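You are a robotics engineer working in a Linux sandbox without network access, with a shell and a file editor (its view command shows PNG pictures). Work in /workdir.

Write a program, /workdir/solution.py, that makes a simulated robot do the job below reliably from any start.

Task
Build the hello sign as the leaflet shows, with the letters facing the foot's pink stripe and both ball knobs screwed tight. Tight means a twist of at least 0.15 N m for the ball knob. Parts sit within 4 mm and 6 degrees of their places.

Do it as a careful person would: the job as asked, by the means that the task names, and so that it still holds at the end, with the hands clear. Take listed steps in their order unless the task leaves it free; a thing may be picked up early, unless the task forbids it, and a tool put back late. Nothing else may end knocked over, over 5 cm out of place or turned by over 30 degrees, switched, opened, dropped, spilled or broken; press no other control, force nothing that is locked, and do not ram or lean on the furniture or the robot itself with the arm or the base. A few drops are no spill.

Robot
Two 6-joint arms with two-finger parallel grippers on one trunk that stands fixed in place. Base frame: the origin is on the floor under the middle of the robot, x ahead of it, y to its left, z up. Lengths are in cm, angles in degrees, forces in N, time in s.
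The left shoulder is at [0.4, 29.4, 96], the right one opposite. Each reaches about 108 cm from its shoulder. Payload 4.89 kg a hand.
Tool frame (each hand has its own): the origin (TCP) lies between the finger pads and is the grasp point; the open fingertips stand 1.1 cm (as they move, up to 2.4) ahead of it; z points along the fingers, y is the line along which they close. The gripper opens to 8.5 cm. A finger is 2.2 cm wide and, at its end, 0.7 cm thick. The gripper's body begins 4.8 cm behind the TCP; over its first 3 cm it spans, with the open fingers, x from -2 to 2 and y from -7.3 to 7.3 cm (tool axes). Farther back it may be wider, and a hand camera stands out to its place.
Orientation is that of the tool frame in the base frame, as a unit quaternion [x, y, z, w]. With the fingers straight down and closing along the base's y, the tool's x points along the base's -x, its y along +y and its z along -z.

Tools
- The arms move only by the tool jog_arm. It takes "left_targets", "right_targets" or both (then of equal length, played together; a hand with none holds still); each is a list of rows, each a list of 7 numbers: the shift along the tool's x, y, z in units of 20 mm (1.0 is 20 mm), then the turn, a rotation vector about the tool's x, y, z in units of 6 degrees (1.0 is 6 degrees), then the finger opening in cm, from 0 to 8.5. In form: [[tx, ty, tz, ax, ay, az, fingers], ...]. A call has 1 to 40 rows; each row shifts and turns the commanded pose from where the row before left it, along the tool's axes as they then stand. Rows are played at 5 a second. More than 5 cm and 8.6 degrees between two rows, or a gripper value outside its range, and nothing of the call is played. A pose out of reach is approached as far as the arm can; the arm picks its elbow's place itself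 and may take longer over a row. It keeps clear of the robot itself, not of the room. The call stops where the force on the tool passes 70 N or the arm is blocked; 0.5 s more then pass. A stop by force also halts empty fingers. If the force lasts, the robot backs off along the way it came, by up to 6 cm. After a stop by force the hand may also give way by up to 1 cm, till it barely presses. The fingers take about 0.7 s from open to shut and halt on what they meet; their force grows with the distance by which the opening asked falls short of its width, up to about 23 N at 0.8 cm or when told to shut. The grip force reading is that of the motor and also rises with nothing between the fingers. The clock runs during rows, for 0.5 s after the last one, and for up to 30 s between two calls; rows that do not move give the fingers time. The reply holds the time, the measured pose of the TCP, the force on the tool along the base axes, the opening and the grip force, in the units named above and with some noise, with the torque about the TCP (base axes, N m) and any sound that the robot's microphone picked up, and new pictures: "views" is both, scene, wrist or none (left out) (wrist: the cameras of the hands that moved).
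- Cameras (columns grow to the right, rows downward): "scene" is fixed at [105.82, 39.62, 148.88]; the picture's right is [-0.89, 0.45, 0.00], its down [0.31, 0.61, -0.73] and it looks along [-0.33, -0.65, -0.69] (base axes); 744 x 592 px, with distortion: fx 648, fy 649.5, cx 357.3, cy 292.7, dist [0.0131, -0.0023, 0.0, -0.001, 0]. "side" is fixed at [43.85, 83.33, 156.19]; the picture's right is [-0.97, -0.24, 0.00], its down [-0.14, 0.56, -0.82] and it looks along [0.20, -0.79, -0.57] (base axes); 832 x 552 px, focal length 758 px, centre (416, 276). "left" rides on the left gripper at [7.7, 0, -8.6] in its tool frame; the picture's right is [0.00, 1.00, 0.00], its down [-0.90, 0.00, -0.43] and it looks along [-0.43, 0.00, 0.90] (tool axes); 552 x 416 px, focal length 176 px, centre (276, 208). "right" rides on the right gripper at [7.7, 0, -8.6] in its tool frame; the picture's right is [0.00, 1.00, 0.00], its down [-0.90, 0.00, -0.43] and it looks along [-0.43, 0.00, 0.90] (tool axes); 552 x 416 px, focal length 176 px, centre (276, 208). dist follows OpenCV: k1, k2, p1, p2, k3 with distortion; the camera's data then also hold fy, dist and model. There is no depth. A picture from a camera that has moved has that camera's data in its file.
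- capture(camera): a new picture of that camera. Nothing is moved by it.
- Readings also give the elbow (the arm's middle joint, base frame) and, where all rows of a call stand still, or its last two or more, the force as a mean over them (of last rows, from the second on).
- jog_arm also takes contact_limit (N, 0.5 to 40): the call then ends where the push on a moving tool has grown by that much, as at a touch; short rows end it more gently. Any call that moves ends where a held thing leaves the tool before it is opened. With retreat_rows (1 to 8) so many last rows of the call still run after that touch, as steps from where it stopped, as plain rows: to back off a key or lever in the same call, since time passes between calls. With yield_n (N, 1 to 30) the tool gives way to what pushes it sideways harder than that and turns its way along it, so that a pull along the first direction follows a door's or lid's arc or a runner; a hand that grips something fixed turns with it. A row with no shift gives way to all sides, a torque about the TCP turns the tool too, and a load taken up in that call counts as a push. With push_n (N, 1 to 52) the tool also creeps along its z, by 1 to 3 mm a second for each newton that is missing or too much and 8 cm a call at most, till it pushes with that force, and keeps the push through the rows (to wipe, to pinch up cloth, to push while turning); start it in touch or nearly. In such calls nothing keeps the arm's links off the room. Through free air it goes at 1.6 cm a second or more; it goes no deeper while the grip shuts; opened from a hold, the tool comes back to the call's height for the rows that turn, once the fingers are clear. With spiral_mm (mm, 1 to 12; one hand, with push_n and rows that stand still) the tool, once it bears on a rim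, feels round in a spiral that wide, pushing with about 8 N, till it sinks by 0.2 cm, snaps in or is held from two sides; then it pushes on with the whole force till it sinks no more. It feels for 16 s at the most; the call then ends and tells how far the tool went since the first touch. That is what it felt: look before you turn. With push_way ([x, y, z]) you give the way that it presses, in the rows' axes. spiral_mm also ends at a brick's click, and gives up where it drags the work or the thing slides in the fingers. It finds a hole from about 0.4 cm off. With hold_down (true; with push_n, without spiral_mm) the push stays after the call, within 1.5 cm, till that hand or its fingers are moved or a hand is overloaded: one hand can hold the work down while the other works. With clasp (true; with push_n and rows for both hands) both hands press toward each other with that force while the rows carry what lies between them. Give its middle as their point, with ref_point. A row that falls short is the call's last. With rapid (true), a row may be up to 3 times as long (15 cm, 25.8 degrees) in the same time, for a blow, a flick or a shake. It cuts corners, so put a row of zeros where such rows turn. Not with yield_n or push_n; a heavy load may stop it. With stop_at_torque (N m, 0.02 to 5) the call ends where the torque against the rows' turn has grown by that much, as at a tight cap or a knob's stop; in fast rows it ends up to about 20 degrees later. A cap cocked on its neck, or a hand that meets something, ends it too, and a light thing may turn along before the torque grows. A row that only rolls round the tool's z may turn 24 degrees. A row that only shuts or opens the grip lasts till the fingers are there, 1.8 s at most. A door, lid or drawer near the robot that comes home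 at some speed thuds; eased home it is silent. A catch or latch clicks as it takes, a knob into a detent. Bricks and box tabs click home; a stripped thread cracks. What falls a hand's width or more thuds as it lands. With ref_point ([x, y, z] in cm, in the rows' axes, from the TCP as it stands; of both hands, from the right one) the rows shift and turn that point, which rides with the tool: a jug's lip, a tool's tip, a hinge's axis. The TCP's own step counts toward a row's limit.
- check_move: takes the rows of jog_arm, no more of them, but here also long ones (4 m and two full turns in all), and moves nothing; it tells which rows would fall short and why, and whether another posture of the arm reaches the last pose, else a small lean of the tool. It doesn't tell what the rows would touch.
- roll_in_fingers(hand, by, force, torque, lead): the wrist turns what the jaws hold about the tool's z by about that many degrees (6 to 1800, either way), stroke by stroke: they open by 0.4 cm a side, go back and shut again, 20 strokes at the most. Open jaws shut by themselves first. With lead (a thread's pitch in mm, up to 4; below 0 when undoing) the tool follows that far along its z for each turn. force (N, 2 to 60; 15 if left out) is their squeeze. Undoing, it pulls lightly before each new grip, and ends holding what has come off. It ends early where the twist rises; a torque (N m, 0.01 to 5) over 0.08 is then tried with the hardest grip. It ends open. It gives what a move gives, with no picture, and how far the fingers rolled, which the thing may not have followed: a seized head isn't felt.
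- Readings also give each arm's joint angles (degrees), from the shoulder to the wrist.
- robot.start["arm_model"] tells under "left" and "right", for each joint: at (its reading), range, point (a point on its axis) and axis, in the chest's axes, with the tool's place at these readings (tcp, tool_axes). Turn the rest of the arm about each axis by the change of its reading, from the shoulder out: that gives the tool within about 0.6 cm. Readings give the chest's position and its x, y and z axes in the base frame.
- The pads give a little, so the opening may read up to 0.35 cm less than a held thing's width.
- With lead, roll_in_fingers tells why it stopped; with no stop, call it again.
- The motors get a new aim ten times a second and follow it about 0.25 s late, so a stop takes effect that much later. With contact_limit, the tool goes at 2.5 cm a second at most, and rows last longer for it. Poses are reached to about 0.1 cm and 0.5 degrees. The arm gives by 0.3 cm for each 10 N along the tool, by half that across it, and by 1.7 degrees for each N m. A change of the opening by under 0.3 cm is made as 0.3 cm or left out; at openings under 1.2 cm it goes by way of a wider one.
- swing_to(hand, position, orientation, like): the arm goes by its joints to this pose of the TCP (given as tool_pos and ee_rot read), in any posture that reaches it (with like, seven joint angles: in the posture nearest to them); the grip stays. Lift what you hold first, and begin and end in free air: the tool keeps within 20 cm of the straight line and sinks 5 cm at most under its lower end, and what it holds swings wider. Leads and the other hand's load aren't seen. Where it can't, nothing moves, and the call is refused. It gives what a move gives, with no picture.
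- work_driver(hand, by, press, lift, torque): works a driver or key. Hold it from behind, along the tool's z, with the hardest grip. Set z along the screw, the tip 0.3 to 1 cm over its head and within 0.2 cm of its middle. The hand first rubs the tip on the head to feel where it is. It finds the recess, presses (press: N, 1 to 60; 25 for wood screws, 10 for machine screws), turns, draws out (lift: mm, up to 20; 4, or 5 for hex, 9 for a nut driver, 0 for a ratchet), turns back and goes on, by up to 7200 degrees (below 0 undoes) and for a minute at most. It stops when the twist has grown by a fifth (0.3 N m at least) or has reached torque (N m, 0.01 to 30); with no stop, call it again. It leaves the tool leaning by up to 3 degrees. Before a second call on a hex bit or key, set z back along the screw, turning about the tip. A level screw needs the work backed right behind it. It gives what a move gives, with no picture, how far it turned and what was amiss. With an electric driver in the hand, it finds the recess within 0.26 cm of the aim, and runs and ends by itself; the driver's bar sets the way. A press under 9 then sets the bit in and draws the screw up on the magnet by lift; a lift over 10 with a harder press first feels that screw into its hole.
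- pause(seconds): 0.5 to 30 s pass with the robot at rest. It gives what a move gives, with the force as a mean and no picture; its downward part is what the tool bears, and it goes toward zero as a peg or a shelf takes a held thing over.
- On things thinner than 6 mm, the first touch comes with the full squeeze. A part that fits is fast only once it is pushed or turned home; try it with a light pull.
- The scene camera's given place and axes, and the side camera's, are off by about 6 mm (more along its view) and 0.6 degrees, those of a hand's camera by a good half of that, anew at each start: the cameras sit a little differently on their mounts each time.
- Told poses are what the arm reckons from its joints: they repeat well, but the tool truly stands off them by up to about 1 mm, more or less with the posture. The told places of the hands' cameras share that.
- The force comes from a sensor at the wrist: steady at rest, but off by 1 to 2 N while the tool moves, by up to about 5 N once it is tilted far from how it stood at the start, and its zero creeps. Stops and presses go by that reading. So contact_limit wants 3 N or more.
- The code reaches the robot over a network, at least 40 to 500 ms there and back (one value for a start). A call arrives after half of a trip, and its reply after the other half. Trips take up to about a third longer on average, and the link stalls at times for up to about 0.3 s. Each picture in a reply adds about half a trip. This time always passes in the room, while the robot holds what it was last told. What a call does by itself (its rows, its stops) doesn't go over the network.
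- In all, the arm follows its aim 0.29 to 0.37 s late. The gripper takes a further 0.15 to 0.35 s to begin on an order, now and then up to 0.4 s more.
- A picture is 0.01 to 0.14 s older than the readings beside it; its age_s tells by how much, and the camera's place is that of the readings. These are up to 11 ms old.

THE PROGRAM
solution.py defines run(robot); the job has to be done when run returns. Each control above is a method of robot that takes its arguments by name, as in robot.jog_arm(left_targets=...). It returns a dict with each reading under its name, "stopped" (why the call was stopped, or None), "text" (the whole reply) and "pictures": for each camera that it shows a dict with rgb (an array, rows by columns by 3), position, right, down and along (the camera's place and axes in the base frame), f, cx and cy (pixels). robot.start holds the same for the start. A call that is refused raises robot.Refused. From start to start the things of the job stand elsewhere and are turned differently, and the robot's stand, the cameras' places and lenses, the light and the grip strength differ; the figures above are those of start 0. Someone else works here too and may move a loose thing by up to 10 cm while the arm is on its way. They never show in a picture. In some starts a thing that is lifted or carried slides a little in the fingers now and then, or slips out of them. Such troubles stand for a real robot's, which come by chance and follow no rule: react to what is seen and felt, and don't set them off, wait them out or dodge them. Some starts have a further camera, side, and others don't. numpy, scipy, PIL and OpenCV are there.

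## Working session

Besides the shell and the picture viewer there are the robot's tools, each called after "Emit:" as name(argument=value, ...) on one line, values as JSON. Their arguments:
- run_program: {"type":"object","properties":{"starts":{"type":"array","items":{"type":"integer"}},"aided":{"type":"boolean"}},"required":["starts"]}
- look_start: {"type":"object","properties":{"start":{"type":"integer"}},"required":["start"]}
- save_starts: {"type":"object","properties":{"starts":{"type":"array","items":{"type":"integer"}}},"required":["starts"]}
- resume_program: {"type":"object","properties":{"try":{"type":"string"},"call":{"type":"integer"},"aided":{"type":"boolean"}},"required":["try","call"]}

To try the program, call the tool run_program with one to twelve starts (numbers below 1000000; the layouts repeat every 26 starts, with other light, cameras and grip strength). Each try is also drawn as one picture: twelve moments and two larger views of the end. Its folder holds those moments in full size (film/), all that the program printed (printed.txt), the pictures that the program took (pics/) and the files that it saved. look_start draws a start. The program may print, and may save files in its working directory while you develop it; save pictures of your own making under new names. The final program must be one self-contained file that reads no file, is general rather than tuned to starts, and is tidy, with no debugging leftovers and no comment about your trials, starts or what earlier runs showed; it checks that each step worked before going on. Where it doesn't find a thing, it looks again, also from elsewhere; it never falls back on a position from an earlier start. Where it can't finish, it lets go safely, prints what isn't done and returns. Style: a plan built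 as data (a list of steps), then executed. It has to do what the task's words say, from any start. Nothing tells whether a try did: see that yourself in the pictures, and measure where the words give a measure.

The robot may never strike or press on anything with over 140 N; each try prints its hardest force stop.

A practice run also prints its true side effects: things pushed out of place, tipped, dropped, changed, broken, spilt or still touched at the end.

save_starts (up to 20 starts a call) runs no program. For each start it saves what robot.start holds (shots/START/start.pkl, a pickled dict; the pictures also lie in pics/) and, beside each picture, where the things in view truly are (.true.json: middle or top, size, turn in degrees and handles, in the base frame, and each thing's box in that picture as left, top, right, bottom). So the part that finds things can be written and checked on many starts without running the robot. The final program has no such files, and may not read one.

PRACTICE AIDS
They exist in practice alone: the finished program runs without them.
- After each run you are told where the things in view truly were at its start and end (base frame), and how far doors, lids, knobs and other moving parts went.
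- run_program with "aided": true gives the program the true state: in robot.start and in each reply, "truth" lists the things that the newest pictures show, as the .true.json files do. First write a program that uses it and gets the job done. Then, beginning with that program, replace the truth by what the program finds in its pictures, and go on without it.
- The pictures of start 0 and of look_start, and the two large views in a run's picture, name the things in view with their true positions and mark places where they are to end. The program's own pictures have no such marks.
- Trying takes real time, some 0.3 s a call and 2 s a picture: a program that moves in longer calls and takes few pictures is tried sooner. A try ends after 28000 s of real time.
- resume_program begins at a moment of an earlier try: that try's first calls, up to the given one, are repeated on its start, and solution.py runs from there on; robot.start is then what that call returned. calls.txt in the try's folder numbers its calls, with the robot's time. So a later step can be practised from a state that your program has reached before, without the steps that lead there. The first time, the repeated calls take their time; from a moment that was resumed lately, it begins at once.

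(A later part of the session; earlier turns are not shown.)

```bash
cd /workdir && sed -n 1,48p dev/d_plan.py; cat dev/g_bench.py
```

```text
# ---------------------------------------------------------------- planning

PLAY = 1.2          # the fingers open this much wider than what they take
RUN_IN = 4.5        # length of the straight way in to a grasp and out of it
ROOMY = 1.5         # clearance that is kept in free travel
LEEWAY = (2.5, 2.5, 0)      # how far a part that is put aside may come to lie from its place
REGRASP = 6.0       # cost of setting a part down and taking it anew
ROLL = (-0.6, 3.0, 1.3)     # a fingertip that rolls a knob: where it starts, how far it goes, how far the knob goes


@dataclass
class Stance:
    """A pose in which a part stands by itself, and how far it has to rise from there to be well free.

    `host` is the thing that it is plugged into, if any, and `slant` how far the hand may lean there.
    """
    pose: np.ndarray
    rise: float = 1.0
    cost: float = 0.0
    host: object = None
    slant: float = 80.0


class Planner:
    def __init__(self, linkage):
        self.linkage = linkage
        self.random = np.random.default_rng(1)

    def slack(self, joints, gap, obstacles, load=None, enough=ROOMY):
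        """How much room each posture leaves round the arm, the hand and what it holds, up to `enough`."""
        if len(joints) > 2000:
            return np.concatenate([self.slack(some, gap, obstacles, load, enough) for some in np.array_split(joints, 8)])
        links = self.linkage.links(joints)
        tools, balls = links[-1], self.linkage.balls(links)
        hand = hand_shape(round(float(gap), 1)).grown(HAND_MARGINS)
        boxes = hand if load is None else Boxes.joined([hand, load])
        room = clearance(tools[:, None] @ boxes.frames, boxes.halves, obstacles, enough)
        room = np.minimum(room, (obstacles.distances(balls).min(-1) - ARM_RADII).min(-1) - 0.5)
        own = boxes.distances(carry(inverse(tools), balls[:, FOREARM_BALLS])).min(-1)
        return np.minimum(room, (own - ARM_RADII[FOREARM_BALLS]).min(-1) - 0.5)

    def strain(self, joints):
        """How awkward postures are: stretched out, or near a wrist's limit."""
        return (np.maximum(30 - joints[..., 2], 0) / 15 + np.maximum(np.abs(joints[..., 4] - 90) - 45, 0) / 25
                + np.maximum(np.abs(joints[..., 5]) - 150, 0) / 20)



# ---------------------------------------------------------------- the bench

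ROOM = Boxes.spanning(                  # in the table's frame:
    (-150, 100, -20, -1.3, -74, 120),   # the wall at its end,
    (62, 140, -20, 200, 0, 200),        # what lies behind it,
    (6, 34, 85, 160, 0, 8),             # another kit
    (39, 62, 74, 120, 0, 28))           # and that kit's leaflet
WORK_MIDDLE = (20, 40)
SAG = 2.4       # a part is carried this much higher than it need be, as it may slide in the fingers
UNSURVEYED = Boxes.spanning((-150, 100, -20, 7, -74, 120), (-2, 62, -20, 200, 0, 17), (36, 62, -20, 200, 0, 28))


class Bench:
    """What is known of the table and of the things on it."""

    def __init__(self, table):
        self.table, self.things = table, []
        self.unknown, self.idle_arm = UNSURVEYED, NOTHING

    def place(self, x, y, z=0.0):
        return carry(self.table.pose, [(x, y, z)])[0]

    def of(self, kind):
        return [thing for thing in self.things if thing.kind is kind]

    def loose(self):
        """The parts that are still to be built in."""
        return [thing for thing in self.things if thing.kind in PARTS and not thing.seated]

    def relocate(self, thing, frame):
        """Notes a thing's new pose. What is built into the foot goes along with it."""
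        for part in self.things if thing in self.of(FOOT) else ():
            if part.seated:
                part.pose = frame @ inverse(thing.pose) @ part.pose
        thing.pose = frame

    def blinds(self, *without):
        """All that stands on the table or round it."""
        return Boxes.joined([ROOM.at(self.table.pose), *(thing.boxes for thing in self.things if thing not in without)])

    def obstacles(self, *without):
        return Boxes.joined([self.table.boxes, self.unknown.at(self.table.pose), self.idle_arm, self.blinds(*without)])

    def stance(self, part):
        """Where a part is, what it is plugged into, and how far it has to rise to come free of what is round it."""
        rises, boxes = np.arange(1.0, 26, 0.5), part.boxes
        room = clearance(shift(z=rises)[:, None] @ boxes.frames, boxes.halves, self.blinds(part), 1)
        hosts = [thing for thing in self.of(FOOT) + self.of(BLOCK) if thing is not part and part.pose[2, 2] > 0.98
                 and thing.boxes.grown(-0.4).distances(part.pose[:3, 3]).min() == 0]
        return Stance(part.pose, rises[(room > 0.4).argmax()], host=next(iter(hosts), None))

    def free_shifts(self, part, *without):
        """The ways in which a part can slide over the table without meeting anything or nearing the edge."""
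        ways = (self.table.pose @ turn(Z, np.arange(0, 360, 22.5)))[:, :3, 0]
        shifts = np.vstack([length * ways for length in (2.5, 5, 8, 12)])
        boxes, others = part.boxes.grown(-0.15), self.blinds(part, *without)
        rooms = np.array([clearance(pose(share * shifts)[:, None] @ boxes.frames, boxes.halves, others, 0.6)
                          for share in np.linspace(0, 1, 7)])
        inward = shifts @ self.table.pose[:3, 0]
        spare = (part.middle - self.table.pose[:3, 3]) @ self.table.pose[:3, 0] - 6
        return shifts[(rooms >= rooms[0] - 0.02).all(0) & (rooms[-1] > 0) & (inward > -max(spare, 0.5))]

    def stopovers(self, kind, others, base, count=8):
        """For each way in which a part can rest, stances on the roomiest places within easy reach of an arm's base."""
        places = grid(np.arange(6.0, 38, 2), np.arange(12.0, 80, 2)).reshape(-1, 3)
        far = np.linalg.norm(carry(self.table.pose, places) - base, axis=1)
        liking = -np.maximum([16 - places[:, 0], 22 - places[:, 1], places[:, 1] - 66, far - 82], 0).T @ (0.5, 0.2, 0.3, 0.25)
        stances = []
        for rest in kind.rests:
            round_and_upright = len(kind.alike) > 2 and rest[2, 2] > 0.9
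            shaky = 20 * (Thing(kind, rest).middle[2] > 5)
            for angle in range(0, 1 if round_and_upright else 360, 30):
                poses = pose(places) @ turn(Z, angle) @ rest
                on_table = carry(poses, kind.boxes.corners())[..., 0].min(1) > 4
                room = clearance((self.table.pose @ poses)[:, None] @ kind.boxes.frames, kind.boxes.halves, others, 6)
                worth = np.where(on_table & (room > 1.2), room + liking, -np.inf)
                for _ in range(3 * count if round_and_upright else count):
                    n = worth.argmax()
                    if np.isfinite(worth[n]):
                        stances.append(Stance(self.table.pose @ poses[n], cost=0.15 * (6 - worth[n]) + shaky))
                        worth[np.linalg.norm(places - places[n], axis=1) < 7] = -np.inf
        return stances


class Mover:
    """Moves an arm, and what it holds, clear of what is on the bench."""

    def __init__(self, arm, bench):
        self.arm, self.bench, self.planner = arm, bench, Planner(arm.linkage)
        self.part = self.hold = self.width = None   # what the fingers hold, its pose in the tool's frame, its width

    def go(self, joints):
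        """Goes to a posture if there is a free way. A part is carried above the table only."""
        load = allowed = None
        if self.part:
            load, to_table = self.part.kind.boxes.at(self.hold), inverse(self.bench.table.pose)
            edge = min((to_table @ self.arm.linkage.tool([self.arm.joints, joints]))[:, 0, 3].min() - 1, 7)
            allowed = lambda tools: (to_table @ tools)[:, 0, 3] > edge
        way = self.planner.path(self.arm.joints, joints, self.arm.gap, self.bench.obstacles(self.part), load, allowed)
        if way is not None:
            self.arm.follow(way)
        return way is not None

    def travel(self, tool):
        joints, reached = self.arm.linkage.solve(tool)
        return reached and self.go(joints)

    def approach(self, tool, opening):
        """Goes to where the straight way in to a pose begins, if there is a free way."""
        self.arm.grip(opening)
        return self.travel(tool @ shift(z=-RUN_IN))

    def park(self):
        """Folds the arm back, as far from the middle of the work as the room lets it."""
        postures = np.array([(swing, -40, 120, 80, 90, self.arm.joints[5]) for swing in range(-30, 61, 10)], float)
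        room = self.planner.slack(postures, self.arm.gap, self.bench.obstacles(), enough=5)
        away = np.linalg.norm(self.arm.linkage.tool(postures)[:, :3, 3] - self.bench.place(*WORK_MIDDLE), axis=1)
        return any(self.go(postures[n]) for n in np.argsort(-10 * room - np.minimum(away, 70))[:3])

    def take(self, part, move, source, anyhow=False):
        """Goes straight in with open fingers and shuts them on a part. `anyhow` keeps hold of one that sits askew."""
        grasps = part.kind.grasps
        tool, width = source @ grasps.tools[move.grasp], grasps.widths[move.grasp]
        if self.arm.line(tool, contact_limit=8):
            raise Trouble(f"the fingers met something on the way to the {part.kind.name}")
        self.part, self.hold, self.width = part, inverse(tool) @ source, width
        part.pose, part.handled = source, True
        self.arm.grip(0, **({"yield_n": 10} if move.wider else {}))
        self.width, off = self.arm.gap, abs(self.arm.gap - width)
        if off > (0.7 if part.kind is KNOB and not move.last else 0.27):
            if not anyhow or off > 0.3 * width:
                self.width = max(width, self.arm.gap)
                self.release()
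            raise Trouble(f"the {part.kind.name} is not in the fingers as it should be")

    @property
    def holding(self):
        return self.part is not None and self.arm.gap > self.width - max(0.3, 0.22 * self.width)

    def check_hold(self):
        if not self.holding:
            raise Trouble(f"the {self.part.kind.name} has left the fingers")

    def tool_for(self, part_pose):
        return part_pose @ inverse(self.hold)

    def lift(self, height):
        self.arm.line(shift(z=height) @ self.arm.tool)

    def headroom(self, tool):
        """How far, up to SAG, the hand can rise straight from a pose with what it holds."""
        heights = np.linspace(0, SAG, 4)
        joints, reached = self.arm.linkage.solve(shift(z=heights) @ tool)
        load = self.part.kind.boxes.at(self.hold)
        room = self.planner.slack(joints, self.arm.gap, self.bench.obstacles(self.part), load)
        free = reached & (np.abs(joints - joints[0]).max(1) < 70) & (room > min(room[0], 0.5) - 0.05)
        return heights[np.logical_and.accumulate(free)].max(initial=0)

    def convey(self, part_pose):
        """Carries the held part to a pose and comes down on that by feel. Tells whether there was a free way."""
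        goal = self.tool_for(part_pose)
        self.lift(self.headroom(self.arm.tool))
        if not self.travel(shift(z=self.headroom(goal)) @ goal):
            return False
        if self.lower(part_pose, 0.5, 3) > 0.3:
            self.lift(0.6)
        return True

    def lower(self, part_pose, stride, limit):
        """Brings the held part straight to a pose, or till it touches. Tells by how much it stays above that pose."""
        goal = self.tool_for(part_pose)
        self.arm.line(goal, stride, contact_limit=limit)
        self.check_hold()
        return self.arm.tool[2, 3] - goal[2, 3]

    def feel_in(self, mouth, probe, hops, count, push):
        """Lets the held part down at places round a mouth, and from then on round any where it sinks deeper.

        Gives the pose at which it went in, or None.
        """
        sight = heading((mouth - self.arm.tool @ CAMERA_IN_TOOL)[:3, 3])
        centre, least, tried, raised = np.zeros(3), np.inf, [], []
        for _ in range(count):
            tried.append(next(hop for hop in centre + hops
                              if all(np.linalg.norm((hop - old) * (1, 1, 0.08)) > 0.1 for old in tried)))
            along, across, angle = tried[-1]
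            aim = pose(mouth[:3, 3]) @ turn(Z, sight) @ shift(along, across) @ turn(Z, angle - sight) @ pose(axes=mouth[:3, :3])
            above = self.tool_for(shift(z=0.6) @ aim)
            self.arm.jog([*raised, *between([self.arm.tool, *raised][-1], above, 2)])
            short = self.lower(shift(z=-probe) @ aim, 0.15, push)
            if short < 0.55 * probe:
                return aim
            if short < least - 0.08:
                centre, least = tried[-1], short
            raised = [shift(z=probe - short + 0.6) @ self.arm.tool]
        self.arm.jog(raised)
        return None

    def set_down(self, part_pose):
        """Lets the held part down and go. Tells whether it came to rest at the height expected."""
        short = self.lower(shift(z=-0.2) @ part_pose, 0.3, 3.5)
        if short > 3.5:
            raise Trouble(f"something is in the way under the {self.part.kind.name}")
        self.part.pose = part_pose
        self.release()
        return short < 0.8

    def drag(self, tool, stroke):
        """Presses the shut fingers on a part and slides it over the table."""
        self.arm.line(shift(z=0.7) @ tool, contact_limit=8)
        if self.arm.line(shift(z=-0.7) @ tool, 0.15, contact_limit=3):
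            start = self.arm.tool
            way = between(start, pose(stroke) @ start, int(np.linalg.norm(stroke) / 0.4) + 2)
            self.arm.jog([start] * 5 + list(way), push_n=7, push_way=(-start[2, :3]).tolist())
        self.lift(1)
        self.arm.line(self.arm.tool @ shift(z=-RUN_IN / 2))

    def let_go(self):
        """Lowers what is held till it rests on something, and opens the fingers."""
        if self.holding:
            lowest = self.part.kind.boxes.at(self.arm.tool @ self.hold).corners()[:, 2].min()
            self.arm.line(shift(z=TABLE_TOP - 0.3 - lowest) @ self.arm.tool, 0.5, contact_limit=4)
            self.release()

    def release(self):
        """Opens the fingers and draws them back."""
        self.arm.grip(self.width + PLAY)
        self.part = None
        self.arm.line(self.arm.tool @ shift(z=-RUN_IN))
```

```bash
cd /workdir && cat dev/i_build.py
```

```text
# ---------------------------------------------------------------- the plan

POST_TOP = 23.1     # above the table


@dataclass(eq=False)
class Step:
    """An action of the builder. To build a part in, it brings it from `depth` above to its `seat` in the foot's frame."""
    title: str
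    action: str
    kind: Kind = None
    seat: np.ndarray = None
    depth: float = 0.0


def make_plan():
    """The leaflet's steps, with what has to be done before and after them. The foot's stripe is on its -y side."""
    ends = [("left", -1), ("right", 1)]
    tiles = zip((TILE_O, TILE_L, TILE_L, TILE_E, TILE_H), 5.9 + 3.8 * np.arange(5))
    tulips = zip((YELLOW_TULIP, RED_TULIP, PURPLE_TULIP), STEM_HOLES)
    return [
        Step("find the parts", "survey"),
        Step("have the foot within reach", "set_foot"),
        Step("lay out the parts that the sign would cut off", "lay_out"),
        *[Step(f"plug in the {name} post", "build_in", POST, shift(4 * end, 0, 0.6) @ turn(Z, 90 + 90 * end), 3.4)
          for name, end in ends],
        *[Step(f"slide in the {kind.name}", "build_in", kind, shift(z=z), POST_TOP + 1.9 - z) for kind, z in tiles],
        Step("put on the top rail", "build_in", RAIL, shift(z=23.7), 2.2),
        *[Step(f"screw on the {name} knob", "build_in", KNOB, shift(4.35 * end, 0, 26.2), 1.0) for name, end in ends],
        Step("plug in the heart", "build_in", HEART, shift(z=23.2), 1.1),
        *[Step(f"plug in the {kind.name}", "build_in", kind, shift(*hole, 0.6), 3.4) for kind, hole in tulips],
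        Step("draw the hand back", "withdraw")]


# ---------------------------------------------------------------- building

HOPS = np.array([   # along the hand camera's line of sight, across it, and the turn
    (0, 0, 0), (0.2, 0, 0), (-0.2, 0, 0), (0, 0, 2.2), (0, 0, -2.2), *(0.2 * turn(Z, [60, 240, 120, 300])[:, :3, 0]),
    (0, 0, 4.4), (0, 0, -4.4), *(0.4 * turn(Z, np.arange(12) * 150)[:, :3, 0])])
STEM_HOPS = np.array(sorted(grid(0.2 * np.arange(-4, 5), (0, 0.17, -0.17)).reshape(-1, 3),
                            key=lambda hop: np.hypot((hop[0] - 0.05) / 3, hop[1])))
FEELING = {         # the hops; how many are made after each look, and the push that ends one (N)
    POST: (HOPS, [(1, 3), (3, 8), (5, 8), (19, 6)]),
    KNOB: (HOPS[HOPS[:, 2] == 0], [(5, 3), (19, 4)]),
    **dict.fromkeys((*TILES, RAIL, HEART), (HOPS, [(5, 3), (19, 4)])),
    **dict.fromkeys(TULIPS, (STEM_HOPS, [(5, 3), (10, 3), (19, 4)]))}
IN_HAND = (0.25, 0.04, 0.25, 0.4, 3.0, 0.4)     # how far a held part may be off, in the tool's axes
STEM_IN_HAND = (0.25, 0.04, 0.25, 1.5, 3.0, 1.5)
IN_SOCKET = (0.02, 0.02, 0.002, 0.7, 0.7, 1.0)
SLIGHTLY = (0.3, 0.3, 0.002, 0.02, 0.02, 4.0)
SEATED = (0.2, 0.2, 0.4, 1.0, 1.0, 2.0)
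GUIDED = 1.4        # what is in this deep slides home by itself
TIGHT = 0.22        # N m


@dataclass
class Errand:
    """A part that is to go to one of its `goals`.

    With `then`, the obstacles of a later time, it is only put aside for now, away from the things of `keep_off`.
    """
    part: Thing
    goals: callable
    then: Boxes = None
    keep_off: tuple = ()


class Builder:
    """Carries out a plan with one arm; the other one waits out of the way."""

    def __init__(self, robot, plan):
        arms = [Arm(robot, side) for side in ("left", "right")]
        self.bench = Bench(find_table(first_views(robot, arms)))
        near_end = self.bench.place(20, 28)
        self.arm, self.other_arm = sorted(arms, key=lambda arm: np.linalg.norm(arm.linkage.base - near_end))
        self.mover = Mover(self.arm, self.bench)
        self.planner, self.eyes = self.mover.planner, Eyes(self.mover)
        self.todo = list(plan)
        self.part_for = {}                      # by step
        self.handling = None                    # the part last reached for, its stance then, and the grasp
        self.mishaps = collections.Counter()    # by part and grasp
        self.doubts = collections.Counter()     # by part: how often it looked wrong in the fingers

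    @property
    def foot(self):
        return self.bench.of(FOOT)[0]

    @property
    def steps(self):
        """The steps still to come in which a part is built in."""
        return [step for step in self.todo if step.kind]

    def step_of(self, part):
        return next(step for step in self.steps if self.part_for[step] is part)

    def goals(self, step, foot=None):
        """The stances in which a step's part may be let go. A tile slides down the rest of its grooves by itself."""
        foot = self.foot.pose if foot is None else foot
        return [Stance(foot @ shift(z=height) @ step.seat, step.depth - height + 1, 0.15 * height, self.foot,
                       2 if step.kind is KNOB else 65) for height in np.arange(0, max(step.depth - 3.8, 0.5))]

    def future(self, step, foot=None):
        """The obstacles as they will be at a step, leaving out the parts that are loose now."""
        foot = self.foot.pose if foot is None else foot
        built = [s.kind.boxes.at(foot @ s.seat) for s in self.steps[:self.steps.index(step)]]
        return Boxes.joined([self.bench.obstacles(self.foot, *self.bench.loose()), FOOT.boxes.at(foot), *built])

    # ---- getting ready

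    def survey(self, _):
        self.bench.idle_arm = self.arm.boxes
        Mover(self.other_arm, self.bench).park()
        self.bench.idle_arm = self.other_arm.boxes
        self.eyes.survey()
        self.eyes.catch_up()
        for kind in (POST, KNOB):   # of two like steps, the one farther from the arm comes first
            first = next(n for n, step in enumerate(self.todo) if step.kind is kind)
            self.todo[first:first + 2] = sorted(self.todo[first:first + 2], key=lambda step: -np.linalg.norm(
                (self.foot.pose @ step.seat)[:3, 3] - self.arm.linkage.base))
        self.share_out()

    def share_out(self):
        """Gives each step its part; of two like parts, the one that is easier to have for it."""
        for kind in PARTS:
            steps, parts = [step for step in self.steps if step.kind is kind], self.bench.of(kind)
            if len(parts) > 1:
                parts = min(itertools.permutations(parts), key=lambda order: sum(map(self.effort, order, steps)))
            self.part_for.update(zip(steps, parts))

    def effort(self, part, step):
        """The cost of building a part in from where it is, as the sign will be at a step."""
        moves = self.planner.moves(part.kind, self.bench.stance(part), self.goals(step), lambda: self.stopovers(part),
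                                   self.future(step))
        return moves[0].cost if moves else 1000

    def within_reach(self, step, foot):
        prices = self.planner.prices(step.kind, self.goals(step, foot), self.future(step, foot).grown(0.1))[0]
        return np.isfinite(prices).any()

    def set_foot(self, _):
        """Leaves the foot where it is if the hand gets at all its seats there, else moves it as little as will do."""
        foot = self.foot
        hardest = sorted(self.steps, key=lambda step: self.within_reach(step, foot.pose))
        if self.within_reach(hardest[0], foot.pose):
            return
        changes = [(x, y, angle) for x in range(-4, 5) for y in range(-4, 5) for angle in (0, -10, 10, -20, 20)
                   if 0 < np.hypot(x, y) <= 4]
        poses = np.array([shift(x, y) @ foot.pose @ turn(Z, angle) for x, y, angle in changes])
        rooms = [clearance(poses[:, None] @ FOOT.boxes.frames, FOOT.boxes.halves, self.bench.blinds(foot, *without), 1) > 0.5
                 for without in ([], self.bench.loose())]
        costs = np.linalg.norm(np.array(changes) * (1, 1, 0.1), axis=1) + 3 * ~rooms[0]
        for frame in poses[rooms[1]][np.argsort(costs[rooms[1]])]:
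            outward = 0.7 * unit((frame[:3, 3] - self.arm.linkage.base) * (1, 1, 0))
            if all(self.within_reach(step, pose(outward) @ frame) for step in hardest):
                return self.move_foot(frame)

    def move_foot(self, frame):
        for part in self.bench.loose():
            if Thing(FOOT, frame).room(part.boxes) < 0.5:
                self.put_aside(part, [self.foot])
        self.put(self.foot, self.bring(self.foot, lambda: [Stance(frame)]))
        self.eyes.examine(self.foot)
        self.share_out()

    def lay_out(self, _):
        for step in self.steps:
            with contextlib.suppress(Blocked):
                for _ in range(3):
                    if self.effort(self.part_for[step], step) < 1000:
                        break
                    self.put_aside(self.part_for[step])

    # ---- moving parts

    def stopovers(self, part, keep_off=(), without=()):
        """Where a part can be left for a while: on the table, a post in a socket or the holder, a tulip in the block."""
        others = Boxes.joined([self.bench.blinds(part, *without), *(thing.boxes.grown(5) for thing in keep_off)])
        (block,), (holder,), holes, beds = self.bench.of(BLOCK), self.bench.of(HOLDER), [], []
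        if part.kind is POST:
            holes = [Stance(self.foot.pose @ step.seat @ half, 4.4, 1.0, self.foot)
                     for step in self.steps if step.kind is POST for half in HALF_TURN]
            beds = [Stance(holder.pose @ half @ shift(z=1) @ rest, 2.3, 1.0) for half in HALF_TURN for rest in LYING_POST]
        if part.kind in TULIPS:
            holes = [Stance(block.pose @ shift(x, 0, 0.6), 3.6, 1.0, block) for x in BLOCK_HOLES]
        return [*self.bench.stopovers(part.kind, others, self.arm.linkage.base),
                *(hole for hole in holes if others.distances(hole.pose[:3, 3] + 10 * Z).min() > 1),
                *(bed for bed in beds if Thing(POST, shift(z=1) @ bed.pose).room(others) > 0.8)]

    def moves(self, errand, *without):
        """The next moves of an errand, the best first; as they would be without some other parts."""
        part = errand.part
        moves = self.planner.moves(
            part.kind, self.bench.stance(part), errand.goals(), lambda: self.stopovers(part, errand.keep_off, without),
            self.bench.obstacles(part, *without), errand.then)
        return sorted(moves, key=lambda move: move.cost + 2 * self.mishaps[part, move.grasp])

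    def put_aside(self, part, keep_off=()):
        """Sets a part down on a free place, from which it can be taken when its step comes."""
        step = self.step_of(part)
        later = [self.part_for[s] for s in self.steps[self.steps.index(step) + 1:]]
        then = Boxes.joined([self.future(step), *(thing.boxes for thing in later if thing not in keep_off)])
        self.put(part, self.pick_up(Errand(part, lambda: self.goals(step), then, keep_off)))

    def bring(self, part, goals):
        """Brings a part above one of its goals, setting it down and taking it anew where one grasp will not do."""
        for _ in range(6):
            move = self.pick_up(Errand(part, goals))
            if move.last:
                return move
            self.put(part, move)
        raise Trouble(f"the {part.kind.name} does not come to lie so that it can be built in")

    def pick_up(self, errand):
        """Takes a part and carries it above the place where it is to go next."""
        part, cleared = errand.part, []
        for _ in range(10):
            self.eyes.catch_up()
            move = next((move for move in self.moves(errand)[:8] if self.reach_for(part, move)), None)
            if move:
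                planned, believed = inverse(part.pose) @ move.source, part.pose
                if self.check_bench(part) and apart(part.pose, believed)[0] < 0.7:
                    self.carry(part, move, part.pose @ planned)
                    return move
            elif not (self.drag(errand, True) or self.clear_way(errand, cleared, self.moves)
                      or self.drag(errand, False) or self.clear_way(errand, cleared, self.drags)):
                raise Blocked(f"the hand cannot get at the {part.kind.name}")
        raise Trouble(f"the {part.kind.name} cannot be taken")

    def reach_for(self, part, move):
        grasps = part.kind.grasps
        return self.mover.approach(move.source @ grasps.tools[move.grasp], grasps.widths[move.grasp] + PLAY + move.wider)

    def check_bench(self, part):
        """A last look before a grasp corrects the part's pose. Tells whether things are still where they were."""
        views = self.eyes.glance()
        if self.eyes.refit(part, views, SLIGHTLY, least=0.3 if self.bench.stance(part).host else 0.6) is False:
            self.eyes.doubt(part, views)
        return all(thing.sure or thing.kind is LEAFLET for thing in self.bench.things)

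    def carry(self, part, move, source):
        stance = self.bench.stance(part)
        self.eyes.views, self.eyes.alarms[part], self.handling = [], 0, (part, stance, move.grasp)
        self.mover.take(part, move, source, anyhow=any(other is part for other, _ in +self.mishaps))
        self.mover.lift(stance.rise)
        if not self.mover.convey(shift(z=move.stance.rise) @ move.target):
            raise Trouble(f"there is no free way for the {part.kind.name}")

    def clear_way(self, errand, cleared, options):
        """Puts aside one of the parts that leave an errand no options, if there are any."""
        part = errand.part
        others = sorted((thing for thing in self.bench.loose() if thing not in (part, *errand.keep_off, *cleared)),
                        key=lambda thing: -thing.room(part.boxes, 100))
        if len(errand.keep_off) > 4 or not options(errand, *others):
            return False
        blockers = others
        for thing in others:
            fewer = [blocker for blocker in blockers if blocker is not thing]
            blockers = fewer if options(errand, *fewer) else blockers
        wanted = Thing(part.kind, options(errand, *blockers)[0].target)
        for blocker in reversed(blockers):
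            with contextlib.suppress(Blocked):
                self.put_aside(blocker, [*errand.keep_off, part, wanted])
                cleared.append(blocker)
                return True
        return False

    def drags(self, errand, *without):
        """The best drags for an errand's part; as they would be without some other parts."""
        part = errand.part
        if part.kind not in PARTS or self.bench.stance(part).host:
            return []
        drags = self.planner.drags(part.kind, part.pose, self.bench.free_shifts(part, *without),
                                   self.bench.obstacles(part, *without), self.bench.place(*WORK_MIDDLE))
        return list(itertools.islice(drags, 4))

    def drag(self, errand, all_the_way):
        """Slides a part with a fingertip to where it is easier to take; `all_the_way`, only to where it can be taken."""
        part, frame = errand.part, errand.part.pose
        for drag in self.drags(errand):
            part.pose = drag.target
            enough = not all_the_way or self.moves(errand)
            part.pose = frame
            if enough and self.mover.approach(drag.tool, 0):
                self.eyes.views, part.pose, part.sure = [], drag.target, False
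                self.mover.drag(drag.tool, drag.stroke)
                return True
        return False

    def put(self, part, move):
        """Lets the held part down, onto the table or into its host, and lets go of it."""
        host, depth = move.stance.host, move.stance.rise - 1
        if host is None:
            if part.kind is POST and move.target[2, 2] > 0.9:
                self.sight_held(part)
            steady = part.kind not in (KNOB, HEART, *TULIPS)
            part.sure = self.mover.set_down(move.target) and steady and not part.guessed
        else:
            target = inverse(host.pose) @ move.target
            self.enter(part, host, shift(z=depth) @ target, min(0.55 * depth, 0.8))
            if part.kind is KNOB:
                return self.screw(part, host.pose @ target)
            if self.mover.lower(shift(z=-0.1) @ host.pose @ target, 0.5, 5) > np.clip(depth - GUIDED, 0.4, 2):
                raise Trouble(f"the {part.kind.name} does not go home")
            part.pose = host.pose @ target
            self.mover.release()
        self.handling = None

    # ---- building parts in

    def build_in(self, step):
        """Brings a step's part into its seat, unless it is in that already, and sees that it sits there."""
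        part = self.part_for[step]
        if part.kind is KNOB and self.sits(part, step, 1.2):
            self.screw_anew(part, step)
        elif not self.sits(part, step):
            self.put(part, self.bring(part, lambda: self.goals(step)))
        if not self.sits(part, step):
            raise Trouble(f"the {part.kind.name} is not seen in its place")
        part.seated = True

    def sits(self, part, step, within=0.6):
        """Whether a part that was let go in its seat, or right above that, is seen in it."""
        seat = self.foot.pose @ step.seat
        if np.linalg.norm((seat - part.pose)[:2, 3]) > 1 or differ(part.kind, part.pose, seat):
            return False
        part.pose = seat = min(seat @ part.kind.alike, key=lambda like: apart(like, part.pose)[1])
        part.sure = self.eyes.confirm(part, SEATED) and np.less(apart(part.pose, seat), (within, 8)).all()
        return part.sure

    def post_tops(self):
        """The foot's frame, shifted and turned as the tops of the posts have it."""
        tops = np.array([(inverse(self.foot.pose) @ post.pose @ (0, 0, 22.5, 1))[:2] for post in self.bench.of(POST)])
        left, right = tops[tops[:, 0].argsort()]
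        return self.foot.pose @ shift(*tops.mean(0)) @ turn(Z, heading(right - left))

    def sight_held(self, part):
        """Sees how the part sits in the fingers. Gives the views taken."""
        views = [self.eyes.capture(), self.eyes.capture("scene")]
        self.eyes.views, tool = [], self.arm.tool
        part.pose = tool @ self.mover.hold
        spread = STEM_IN_HAND if part.kind in TULIPS else IN_HAND
        held_right = self.eyes.refit(part, views, spread, tool, (10, 6, 4, 2.5, 2))
        self.mover.hold = inverse(tool) @ part.pose
        if held_right is False and self.doubts[part] < 2:
            self.doubts[part] += 1
            raise Trouble(f"the {part.kind.name} does not sit in the fingers as it should")
        return views

    def sight(self, part, host, on_posts):
        """Sees how the part sits in the fingers, and how that stands which is to take it."""
        views = self.sight_held(part)
        if self.eyes.refit(host, views, SLIGHTLY) is False:
            host.sure = False
            raise Trouble(f"the {host.kind.name} is not where it was")
        for post in self.bench.of(POST) if on_posts else ():
            self.eyes.refit(post, views, IN_SOCKET, post.pose @ shift(z=1.7))

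    def enter(self, part, host, mouth, probe):
        """Brings the part `probe` deep into the mouth of its seat: by sight, and where that is not enough by feel."""
        on_posts = mouth[2, 3] > POST_TOP
        hops, rounds = FEELING[part.kind]
        for count, push in rounds:
            self.sight(part, host, on_posts)
            found = self.mover.feel_in((self.post_tops() if on_posts else host.pose) @ mouth, probe, hops, count, push)
            if found is not None:
                self.mover.hold = self.mover.hold @ inverse(found) @ host.pose @ mouth
                return
        host.sure = False
        raise Trouble(f"the {part.kind.name} does not find its way in")

    def screw(self, knob, seat):
        """Turns a knob that has caught its stud till it is tight, with the hand kept over its seat."""
        knob.pose, self.handling = seat, None
        try:
            for _ in range(6):
                stopped = self.arm.call("roll_in_fingers", hand=self.arm.side, by=720, force=15, lead=1.0, torque=TIGHT)
                self.mover.check_hold()
                if "torque asked for" in stopped:
                    return
                self.arm.opening = self.arm.gap
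                self.arm.line(shift(*(seat - self.arm.tool)[:2, 3]) @ self.arm.tool)
            raise Trouble("the knob does not come tight")
        finally:
            self.mover.release()

    def screw_anew(self, knob, step):
        """Takes hold of a knob that is on its stud, and screws it tight."""
        (seat,) = self.goals(step)
        (costs,), (poses,), _ = self.planner.prices(KNOB, [seat], self.bench.obstacles(knob))
        move = Move(costs.min(), costs.argmin(), poses[costs.argmin()], 0.0, seat, seat.pose, True)
        if not (np.isfinite(move.cost) and self.reach_for(knob, move)):
            raise Trouble("the hand cannot get at the knob")
        self.mover.take(knob, move, move.source)
        self.screw(knob, seat.pose)

    def withdraw(self, _=None):
        self.mover.park()

    # ---- when things go wrong

    def do(self, step, attempts=6):
        """Does a step; after trouble it frees the hand and tries again."""
        for attempt in range(1, attempts + 1):
            try:
                self.free_hand()
                return getattr(self, step.action)(step)
            except Trouble as trouble:
                print(f"Trouble while trying to {step.title}: {trouble}.")
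                if attempt == attempts:
                    raise

    def free_hand(self):
        """Draws back from a part that was being handled; if that is still held, sets it down on a free place."""
        if self.handling is None:
            return
        (part, origin, grasp), mover = self.handling, self.mover
        self.mishaps[part, grasp] += 1
        self.eyes.views, part.sure = [], False
        if mover.part:
            part.pose = self.arm.tool @ mover.hold
        if not mover.holding:
            mover.part = self.handling = None
            self.arm.grip(max(self.arm.opening, self.arm.gap + PLAY / 2))
            self.arm.line(self.arm.tool @ shift(z=-RUN_IN), contact_limit=15)
            return
        mover.lift(self.bench.stance(part).rise)
        obstacles, here = self.bench.obstacles(part), part.pose[:2, 3]
        held = Grasps(inverse(mover.hold)[None], part.kind.grasps.widths[[grasp]], np.zeros(1))
        stances = [stance for stance in self.stopovers(part)
                   if np.linalg.norm(stance.pose[:2, 3] - here) > (1.5 if stance.host else 6)]
        moves = []
        if stances:
            costs, poses, _ = self.planner.prices(part.kind, stances, obstacles, grasps=held)
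            moves = [Move(cost + 5 * bool(stance.host), grasp, None, 0, stance, target, False)
                     for cost, stance, target in zip(costs[:, 0], stances, poses[:, 0]) if np.isfinite(cost)]
        for move in [*sorted(moves, key=lambda move: move.cost)[:4], Move(0, grasp, None, 0, origin, origin.pose, False)]:
            if mover.convey(shift(z=move.stance.rise) @ move.target):
                self.put(part, move)
                part.sure = False
                return
        raise Trouble(f"there is no place for the {part.kind.name}")

    def give_up(self):
        """Sets down what is held and draws the hand back."""
        for action in (self.free_hand, self.mover.let_go, self.withdraw):
            with contextlib.suppress(Trouble):
                action()


def run(robot):
    builder = Builder(robot, make_plan())
    try:
        while builder.todo:
            builder.do(builder.todo[0])
            builder.todo.pop(0)
    except Trouble:
        builder.give_up()
        print("Not done:", "; ".join(step.title for step in builder.todo))
```

```bash
cd /workdir && cat dev/x_log.py lib.py t24.py; tail -30 runs/047_start78/printed.txt | cut -c1-200
```

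```text
# ---------------------------------------------------------------- dev only
import pickle, time, traceback, types
np.set_printoptions(precision=2,suppress=True,linewidth=200)
NAMES={'foot':'sign foot','post':'grooved post','rail':'top rail','knob':'ball knob','heart':'heart topper','tulip block':'tulip block','tile holder':'tile holder'}
D=types.SimpleNamespace(truth=[],n=0,b=None,f=open('log.txt','w'),caps=open('caps.pkl','wb'),t=0)
def log(*a):print(*a,file=D.f,flush=True)
def who(k=3,n=5):return '<'.join(f.name for f in traceback.extract_stack()[-k:-k-n:-1] if not f.name.startswith(('<','w_')))
def terr(th):
    k=th.kind;n=NAMES.get(k.name,'letter tile' if 'letter' in k.name else 'wooden tulip' if 'tulip' in k.name else None)
    c=[t for t in D.truth if t['name']==n]
    if not c or th.pose is None:return ''
    cs=k.boxes.corners();mid=carry(th.pose,[(cs.min(0)+cs.max(0))/2 if k is not KNOB else (0,0,-.275)])[0]
    t=min(c,key=lambda t:np.linalg.norm(t['centre']-mid));tilt=np.degrees(np.arccos(np.clip(th.pose[2,2],-1,1)))
    return f"err {mid-t['centre']} yaw {(heading(th.pose[:3,0])-t['yaw']+180)%360-180:.0f} tilt {tilt:.0f}/{t['tilt']}"
class Logged:
    def __init__(s,robot):s._r=robot;s.start=robot.start;s.Refused=robot.Refused
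    def __getattr__(s,name):
        def w_call(**kw):
            r=getattr(s._r,name)(**kw);D.n+=1;D.t=r.get('t',D.t)
            h='left' if 'left_targets' in kw else 'right' if 'right_targets' in kw else D.b.arm.side
            if name=='capture':
                if 'truth' in r:D.truth=list({(t['name'],tuple(t['centre'])):t for t in (D.truth if D.last=='capture' else [])+r['truth']}.values())
                D.pic=r['pictures'][kw['camera']];log(' ',D.n,'capture',kw['camera'],who(3,4))
            else:log(' ',D.n,name,who(5),len(kw.get(h+'_targets',[])),{k:v for k,v in kw.items() if 'targets' not in k and k!='views'} or '',D.t,r.get(h+'_tool_pos'),r.get(h+'_contact_force'),r.get(h+'_finger_gap'),r.get('stopped') or '',*[l for l in r['text'].split('\n') if 'sound' in l or (name=='roll_in_fingers' and 'roll' in l)])
            D.last=name;D.text=r['text']
            return r
        return w_call
def wrap(cls,name):
    def deco(f):
        old=getattr(cls,name);setattr(cls,name,lambda *a,**k:f(old,*a,**k))
    return deco
@wrap(Builder,'__init__')
def w_init(old,b,*a):D.b=b;D.last='';old(b,*a)
@wrap(Eyes,'capture')
def w_cap(old,e,name=None):
    v=old(e,name);m=e.mover
    pickle.dump(dict(n=D.n,cam=name or e.arm.side,pic=D.pic,boxes=(v.robot_boxes.frames,v.robot_boxes.halves),error=v.camera.error,hue=v.table_hue,table=e.bench.table.pose,
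        things=[(t.kind.name,t.pose,t.seated) for t in e.bench.things],truth=D.truth,tool=e.arm.tool,gap=e.arm.gap,joints=e.arm.joints,held=m.part and (e.bench.things.index(m.part),m.hold),who=who(3,4)),D.caps);D.caps.flush()
    return v
_find=find
def find(kind,views,table,blinds,*a,**k):
    t,lead=_find(kind,views,table,blinds,*a,**k)
    log('FIND',D.n,kind.name,len(views),'lead %.0f'%lead,*(['like %.0f %.2f'%likeness(t,views,blinds),t.middle,terr(t)] if t else ['NONE']))
    return t,lead
@wrap(Eyes,'refit')
def w_refit(old,e,t,views,spread,*a,**k):
    p=t.pose;before=terr(t);r=old(e,t,views,spread,*a,**k)
    log('REFIT',D.n,who(3,2),t.kind.name,r,'like %.0f %.2f'%likeness(t,views,e.bench.blinds(t)),'moved %.2f %.1f'%apart(p,t.pose),'|',before,'->',terr(t));return r
@wrap(Eyes,'glance')
def w_glance(old,e):
    r=old(e);u=[t.kind.name for t in e.bench.things if not t.sure and t.kind is not LEAFLET]
    if u:log('DOUBT',D.n,u)
    return r
@wrap(Eyes,'survey')
def w_survey(old,e):
    old(e);log('TABLE',e.bench.table.pose[:3,3],heading(e.bench.table.pose[:3,0]),[c.error*[1,1,1,57,57,57] for c in e.cameras.values()])
@wrap(Builder,'carry')
def w_carry(old,b,part,m,src):
    g=part.kind.grasps;sl=lambda P:round(np.degrees(np.arccos(min(1,-(P@g.tools[m.grasp])[2,2]))))
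    log('CARRY',D.n,part.kind.name,'last' if m.last else 'host' if m.stance.host else 'table','cost %.1f'%m.cost,'g',m.grasp,g.widths[m.grasp],'slants',sl(m.source),sl(m.target),'wider',m.wider,'to',m.target[:3,3]);old(b,part,m,src)
@wrap(Builder,'do')
def w_do(old,b,step):
    log('STEP',D.n,step.title,'t',D.t,'cpu %.0f'%time.process_time());old(b,step)
    log('DONE',D.n,*[l for l in D.text.split('\n') if 'hardest' in l])
    pickle.dump(dict(table=b.bench.table.pose,things=[(t.kind.name,t.pose,t.sure,t.seated) for t in b.bench.things],errors={k:c.error for k,c in b.eyes.cameras.items()},idle=(b.bench.idle_arm.frames,b.bench.idle_arm.halves),
        todo=[(s.title,b.bench.things.index(b.part_for[s]) if s in b.part_for else None) for s in b.todo[1:]],side=b.arm.side),open(f'state{D.n}.pkl','wb'))
_print=print
def print(*a,**k):
    _print(*a,**k)
    if 'file' not in k:log('PRINT',D.n,*a)
def final(r):
    r.capture(camera='scene');T=D.truth;f=[t for t in T if t['name']=='sign foot']
    if not f:return
    F=D.b.foot.pose;F=pose((*f[0]['centre'][:2],74))@turn(Z,heading(F[:3,0]));out=[]
    for s in make_plan():
        if s.kind:
            m=re.match(r'err \[(.*)\] yaw (\S+) tilt \S+/(\S+)',terr(Thing(s.kind,F@s.seat)))
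            if not m:out.append(s.kind.name+' ?');continue
            e=np.linalg.norm([float(x) for x in m[1].split()]);y=0 if len(s.kind.alike)>2 else (int(m[2])+90)%180-90 if s.kind in(RAIL,HEART,TILE_O,TILE_H) else int(m[2])
            out.append('%s %.2f/%d/%s'%(s.kind.name.replace('letter ','').replace(' tulip',''),e,abs(y),m[3]))
    log('PRINT',D.n,'FINAL',', '.join(out))
import re
_run=run
def run(robot):
    pickle.dump(dict(robot.start),open('start.pkl','wb'))
    r=Logged(robot);_run(r);final(r);log('END',D.n,D.t,'cpu %.0f'%time.process_time())
import sh,glob,sys,json,pickle,time
for f in ('a_geom','b_arm','c_kit','d_plan','e_arm','f_see','g_bench','h_eyes','i_build'): exec(compile(open(f'/workdir/dev/{f}.py').read(),f,'exec'))
np.set_printoptions(precision=2,suppress=True,linewidth=190)
def draw(view,things,blinds,f=2,box=None):
    im=sh.up(np.uint8(255*(view.rgb/255)**.7),f).copy()
    for t in things:
        o=Outline(t,view,blinds(t));m=o.matches()
        for p,w,k in zip(o.pixels,o.weights,m):
            if w>.02:cv2.circle(im,tuple(int(x) for x in ((p+.5)*f-.5)*16),8,(0,255,0) if k>.3 else (255,0,0),-1,cv2.LINE_AA,4)
    if box is not None:
        c=(view.project(box[0][None])[0][0]*f).astype(int);r=box[1]*f;im=cv2.copyMakeBorder(im,2000,2000,2000,2000,0)[2000+c[1]-r:2000+c[1]+r,2000+c[0]-r:2000+c[0]+r]
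    return im
def start_views(i):
    st=pickle.load(open(f'/workdir/shots/{i}/start.pkl','rb')) if isinstance(i,int) else i
    rb=Boxes.joined([Linkage(h,st).boxes(np.delete(st[h+'_joint angles'],2),8.5) for h in('left','right')])
    return [View(p,Camera((.4,.4,.5,.4,.4,.4) if c in('left','right') else (.6,.6,1,.6,.6,.6)),rb) for c,p in st['pictures'].items() if c!='side']
def data_views(run):
    S=sh.load(run);st=pickle.load(open(f'/workdir/runs/{run}/start.pkl','rb'));tr={}
    for s in S:
        for t in s['r']['truth']:tr[(t['name'],tuple(t['centre']))]=t
    h=S[1]['cam'];o='left' if h=='right' else 'right';L=Linkage(h,st);q=np.delete(st[o+'_joint angles'],2)
    idle=Linkage(o,st).boxes([q[0],-30,115,85,90,q[5]],8.5);cams={h:Camera((.4,.4,.5,.4,.4,.4)),'scene':Camera((.6,.6,1,.6,.6,.6))};V=[]
    for s in S:
        p=s['pic']
        if s['cam']==h:T=pose(p['position'],np.stack([p['right'],p['down'],p['along']],1))@inverse(CAMERA_IN_TOOL)
        else:T=L.tool(np.delete(st[h+'_joint angles'],2));T[2,3]=106
        V.append(View(p,cams[s['cam']],Boxes.joined([idle,L.boxes(L.solve(T)[0],8.5)])))
    return V,list(cams.values()),list(tr.values()),st
NAMES={'foot':'sign foot','post':'grooved post','rail':'top rail','knob':'ball knob','heart':'heart topper','tulip block':'tulip block','tile holder':'tile holder'}
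def true_pose(t):
    n=t['name'];P=pose(t['centre'])@turn(Z,t['yaw']);tilt=t['tilt']
    return {'sign foot':lambda:P@shift(z=-2),'tulip block':lambda:P@shift(z=-1.6),'tile holder':lambda:P@shift(z=-1.15)@turn(Z,90),
      'grooved post':lambda:P@turn(X,90 if tilt>45 else 0)@shift(z=-12.35),'letter tile':lambda:P@turn(X,-90 if tilt>45 else 0)@shift(y=.1),'top rail':lambda:P,
      'heart topper':lambda:P@shift(z=-2.25),'wooden tulip':lambda:P@shift(z=-t['size'][2]/2),'ball knob':lambda:P@turn(Y,-tilt)@shift(z=.27)}[n]()
def error(th,tr):
    k=th.kind;n=NAMES.get(k.name,'letter tile' if 'letter' in k.name else 'wooden tulip')
    c=[Thing(k,true_pose(t)) for t in tr if t['name']==n]
    if not c:return None
    b=min(c,key=lambda o:np.linalg.norm(o.middle-th.middle))
    return th.middle-b.middle,min(apart(th.pose@a,b.pose)[1] for a in k.alike)
KINDS={k.name:k for k in (*PARTS,FOOT,BLOCK,HOLDER,LEAFLET)}
def caps(run):
    run=glob.glob(f'/workdir/runs/{run:03d}_*')[0] if isinstance(run,int) else run
    f=open(run+'/caps.pkl','rb');out=[]
    while True:
        try:out.append(pickle.load(f))
        except Exception:return out
def view_of(c,cams=None):
    cam=cams[c['cam']] if cams else Camera((.4,.4,.5,.4,.4,.4),c['error'])
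    v=View(c['pic'],cam,Boxes(*c['boxes']));v.table_hue=c['hue'];v.n=c['n'];return v
def things_of(c):return [Thing(KINDS[n],P,True,seated=s) for n,P,s in c['things']]
def crop(view,p,r_cm,size=260,gamma=.75):
    px,d,_=view.project(np.array([p],float));r=r_cm*view.focal[0]/d[0];f=size/2/r
    M=np.array([[f,0,size/2-f*px[0,0]],[0,f,size/2-f*px[0,1]]]);im=cv2.warpAffine(np.uint8(255*(view.rgb/255)**gamma),M,(size,size),flags=cv2.INTER_CUBIC)
    cv2.putText(im,str(getattr(view,'n','')),(2,12),0,.45,(0,255,0),1);return im,M
def crop_fit(view,thing,blinds,r_cm,p=None,size=260):
    im,M=crop(view,thing.middle if p is None else p,r_cm,size);o=Outline(thing,view,blinds)
    for q,w,k in zip(o.pixels@M[:,:2].T+M[:,2],o.weights,o.matches()):
        if w>.02:cv2.circle(im,tuple(int(x) for x in q),1,(0,255,0) if k>.3 else (255,0,0),-1)
    return im
def sets(which=None):
    for n,(D,T,things) in pickle.load(open('/workdir/v/sets.pkl','rb')).items():
        if which and n not in which:continue
        V=[];cams={}
        for d in D:
            v=View.__new__(View);vars(v).update(d['d']);v.rgb=v.rgb.astype(np.float32);v.robot_boxes=Boxes(*d['rb'])
            v.camera=cams.setdefault(d['scene'],camera_for('scene' if d['scene'] else 'x'));v.camera.error=d['err'];V.append(v)
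        b=Bench(Thing(TABLE,T));b.things=[Thing(KINDS[k],P) for k,P in things if k!='leaflet' or 1];b.unknown=NOTHING
        yield n,V,b
__name__='x'
exec(open('mock.py').read())
def setup(i):
    global find_table
    r=Fake(i);r.i=i;find_table=lambda v:Thing(TABLE,W[i][0])
    b=Builder(r,make_plan());b.bench.things=[Thing(KINDS[n],P,True) for n,P in W[i][1]];b.bench.unknown=NOTHING;return b
def why(b,p,st=None,askew=True):
    st=st or b.bench.stance(p);B=b.bench;n=lambda o:int(np.isfinite(b.planner.prices(p.kind,[st],o,askew=askew)[0]).sum())
    far=Boxes.spanning((900,901,0,1,0,1));tb=B.table.boxes;room=Boxes.joined([tb,ROOM.at(B.table.pose)])
    fixed=Boxes.joined([room,*[t.boxes for t in B.things if t.kind not in PARTS and t is not p]])
    print('  ',p.kind.name,(inverse(B.table.pose)@st.pose)[:3,3],'free',n(far),'table',n(tb),'room',n(room),'fixed',n(fixed),'all',n(B.obstacles(p)),'| each',{t.kind.name:n(Boxes.joined([room,t.boxes])) for t in B.things if t is not p and n(Boxes.joined([room,t.boxes]))<n(room)*.7})
if sys.argv[1:]:
  for a in sys.argv[1:]:
    i,k=a.split(':');b=setup(int(i));print(i)
    for p in b.bench.things:
        if k in p.kind.name:why(b,p)
Trouble while trying to slide in the letter H: stopped in row 16 (right hand): the held thing left the tool; the commanded pose is now the measured one.
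Trouble while trying to slide in the letter H: the hand cannot get at the letter H.
Trouble while trying to slide in the letter H: the hand cannot get at the letter H.
Trouble while trying to slide in the letter H: the hand cannot get at the letter H.
Trouble while trying to slide in the letter H: the hand cannot get at the letter H.
Trouble while trying to slide in the letter H: the hand cannot get at the letter H.
Not done: slide in the letter H; put on the top rail; screw on the right knob; screw on the left knob; plug in the heart; plug in the yellow tulip; plug in the red tulip; plug in the purple tulip; dra
```

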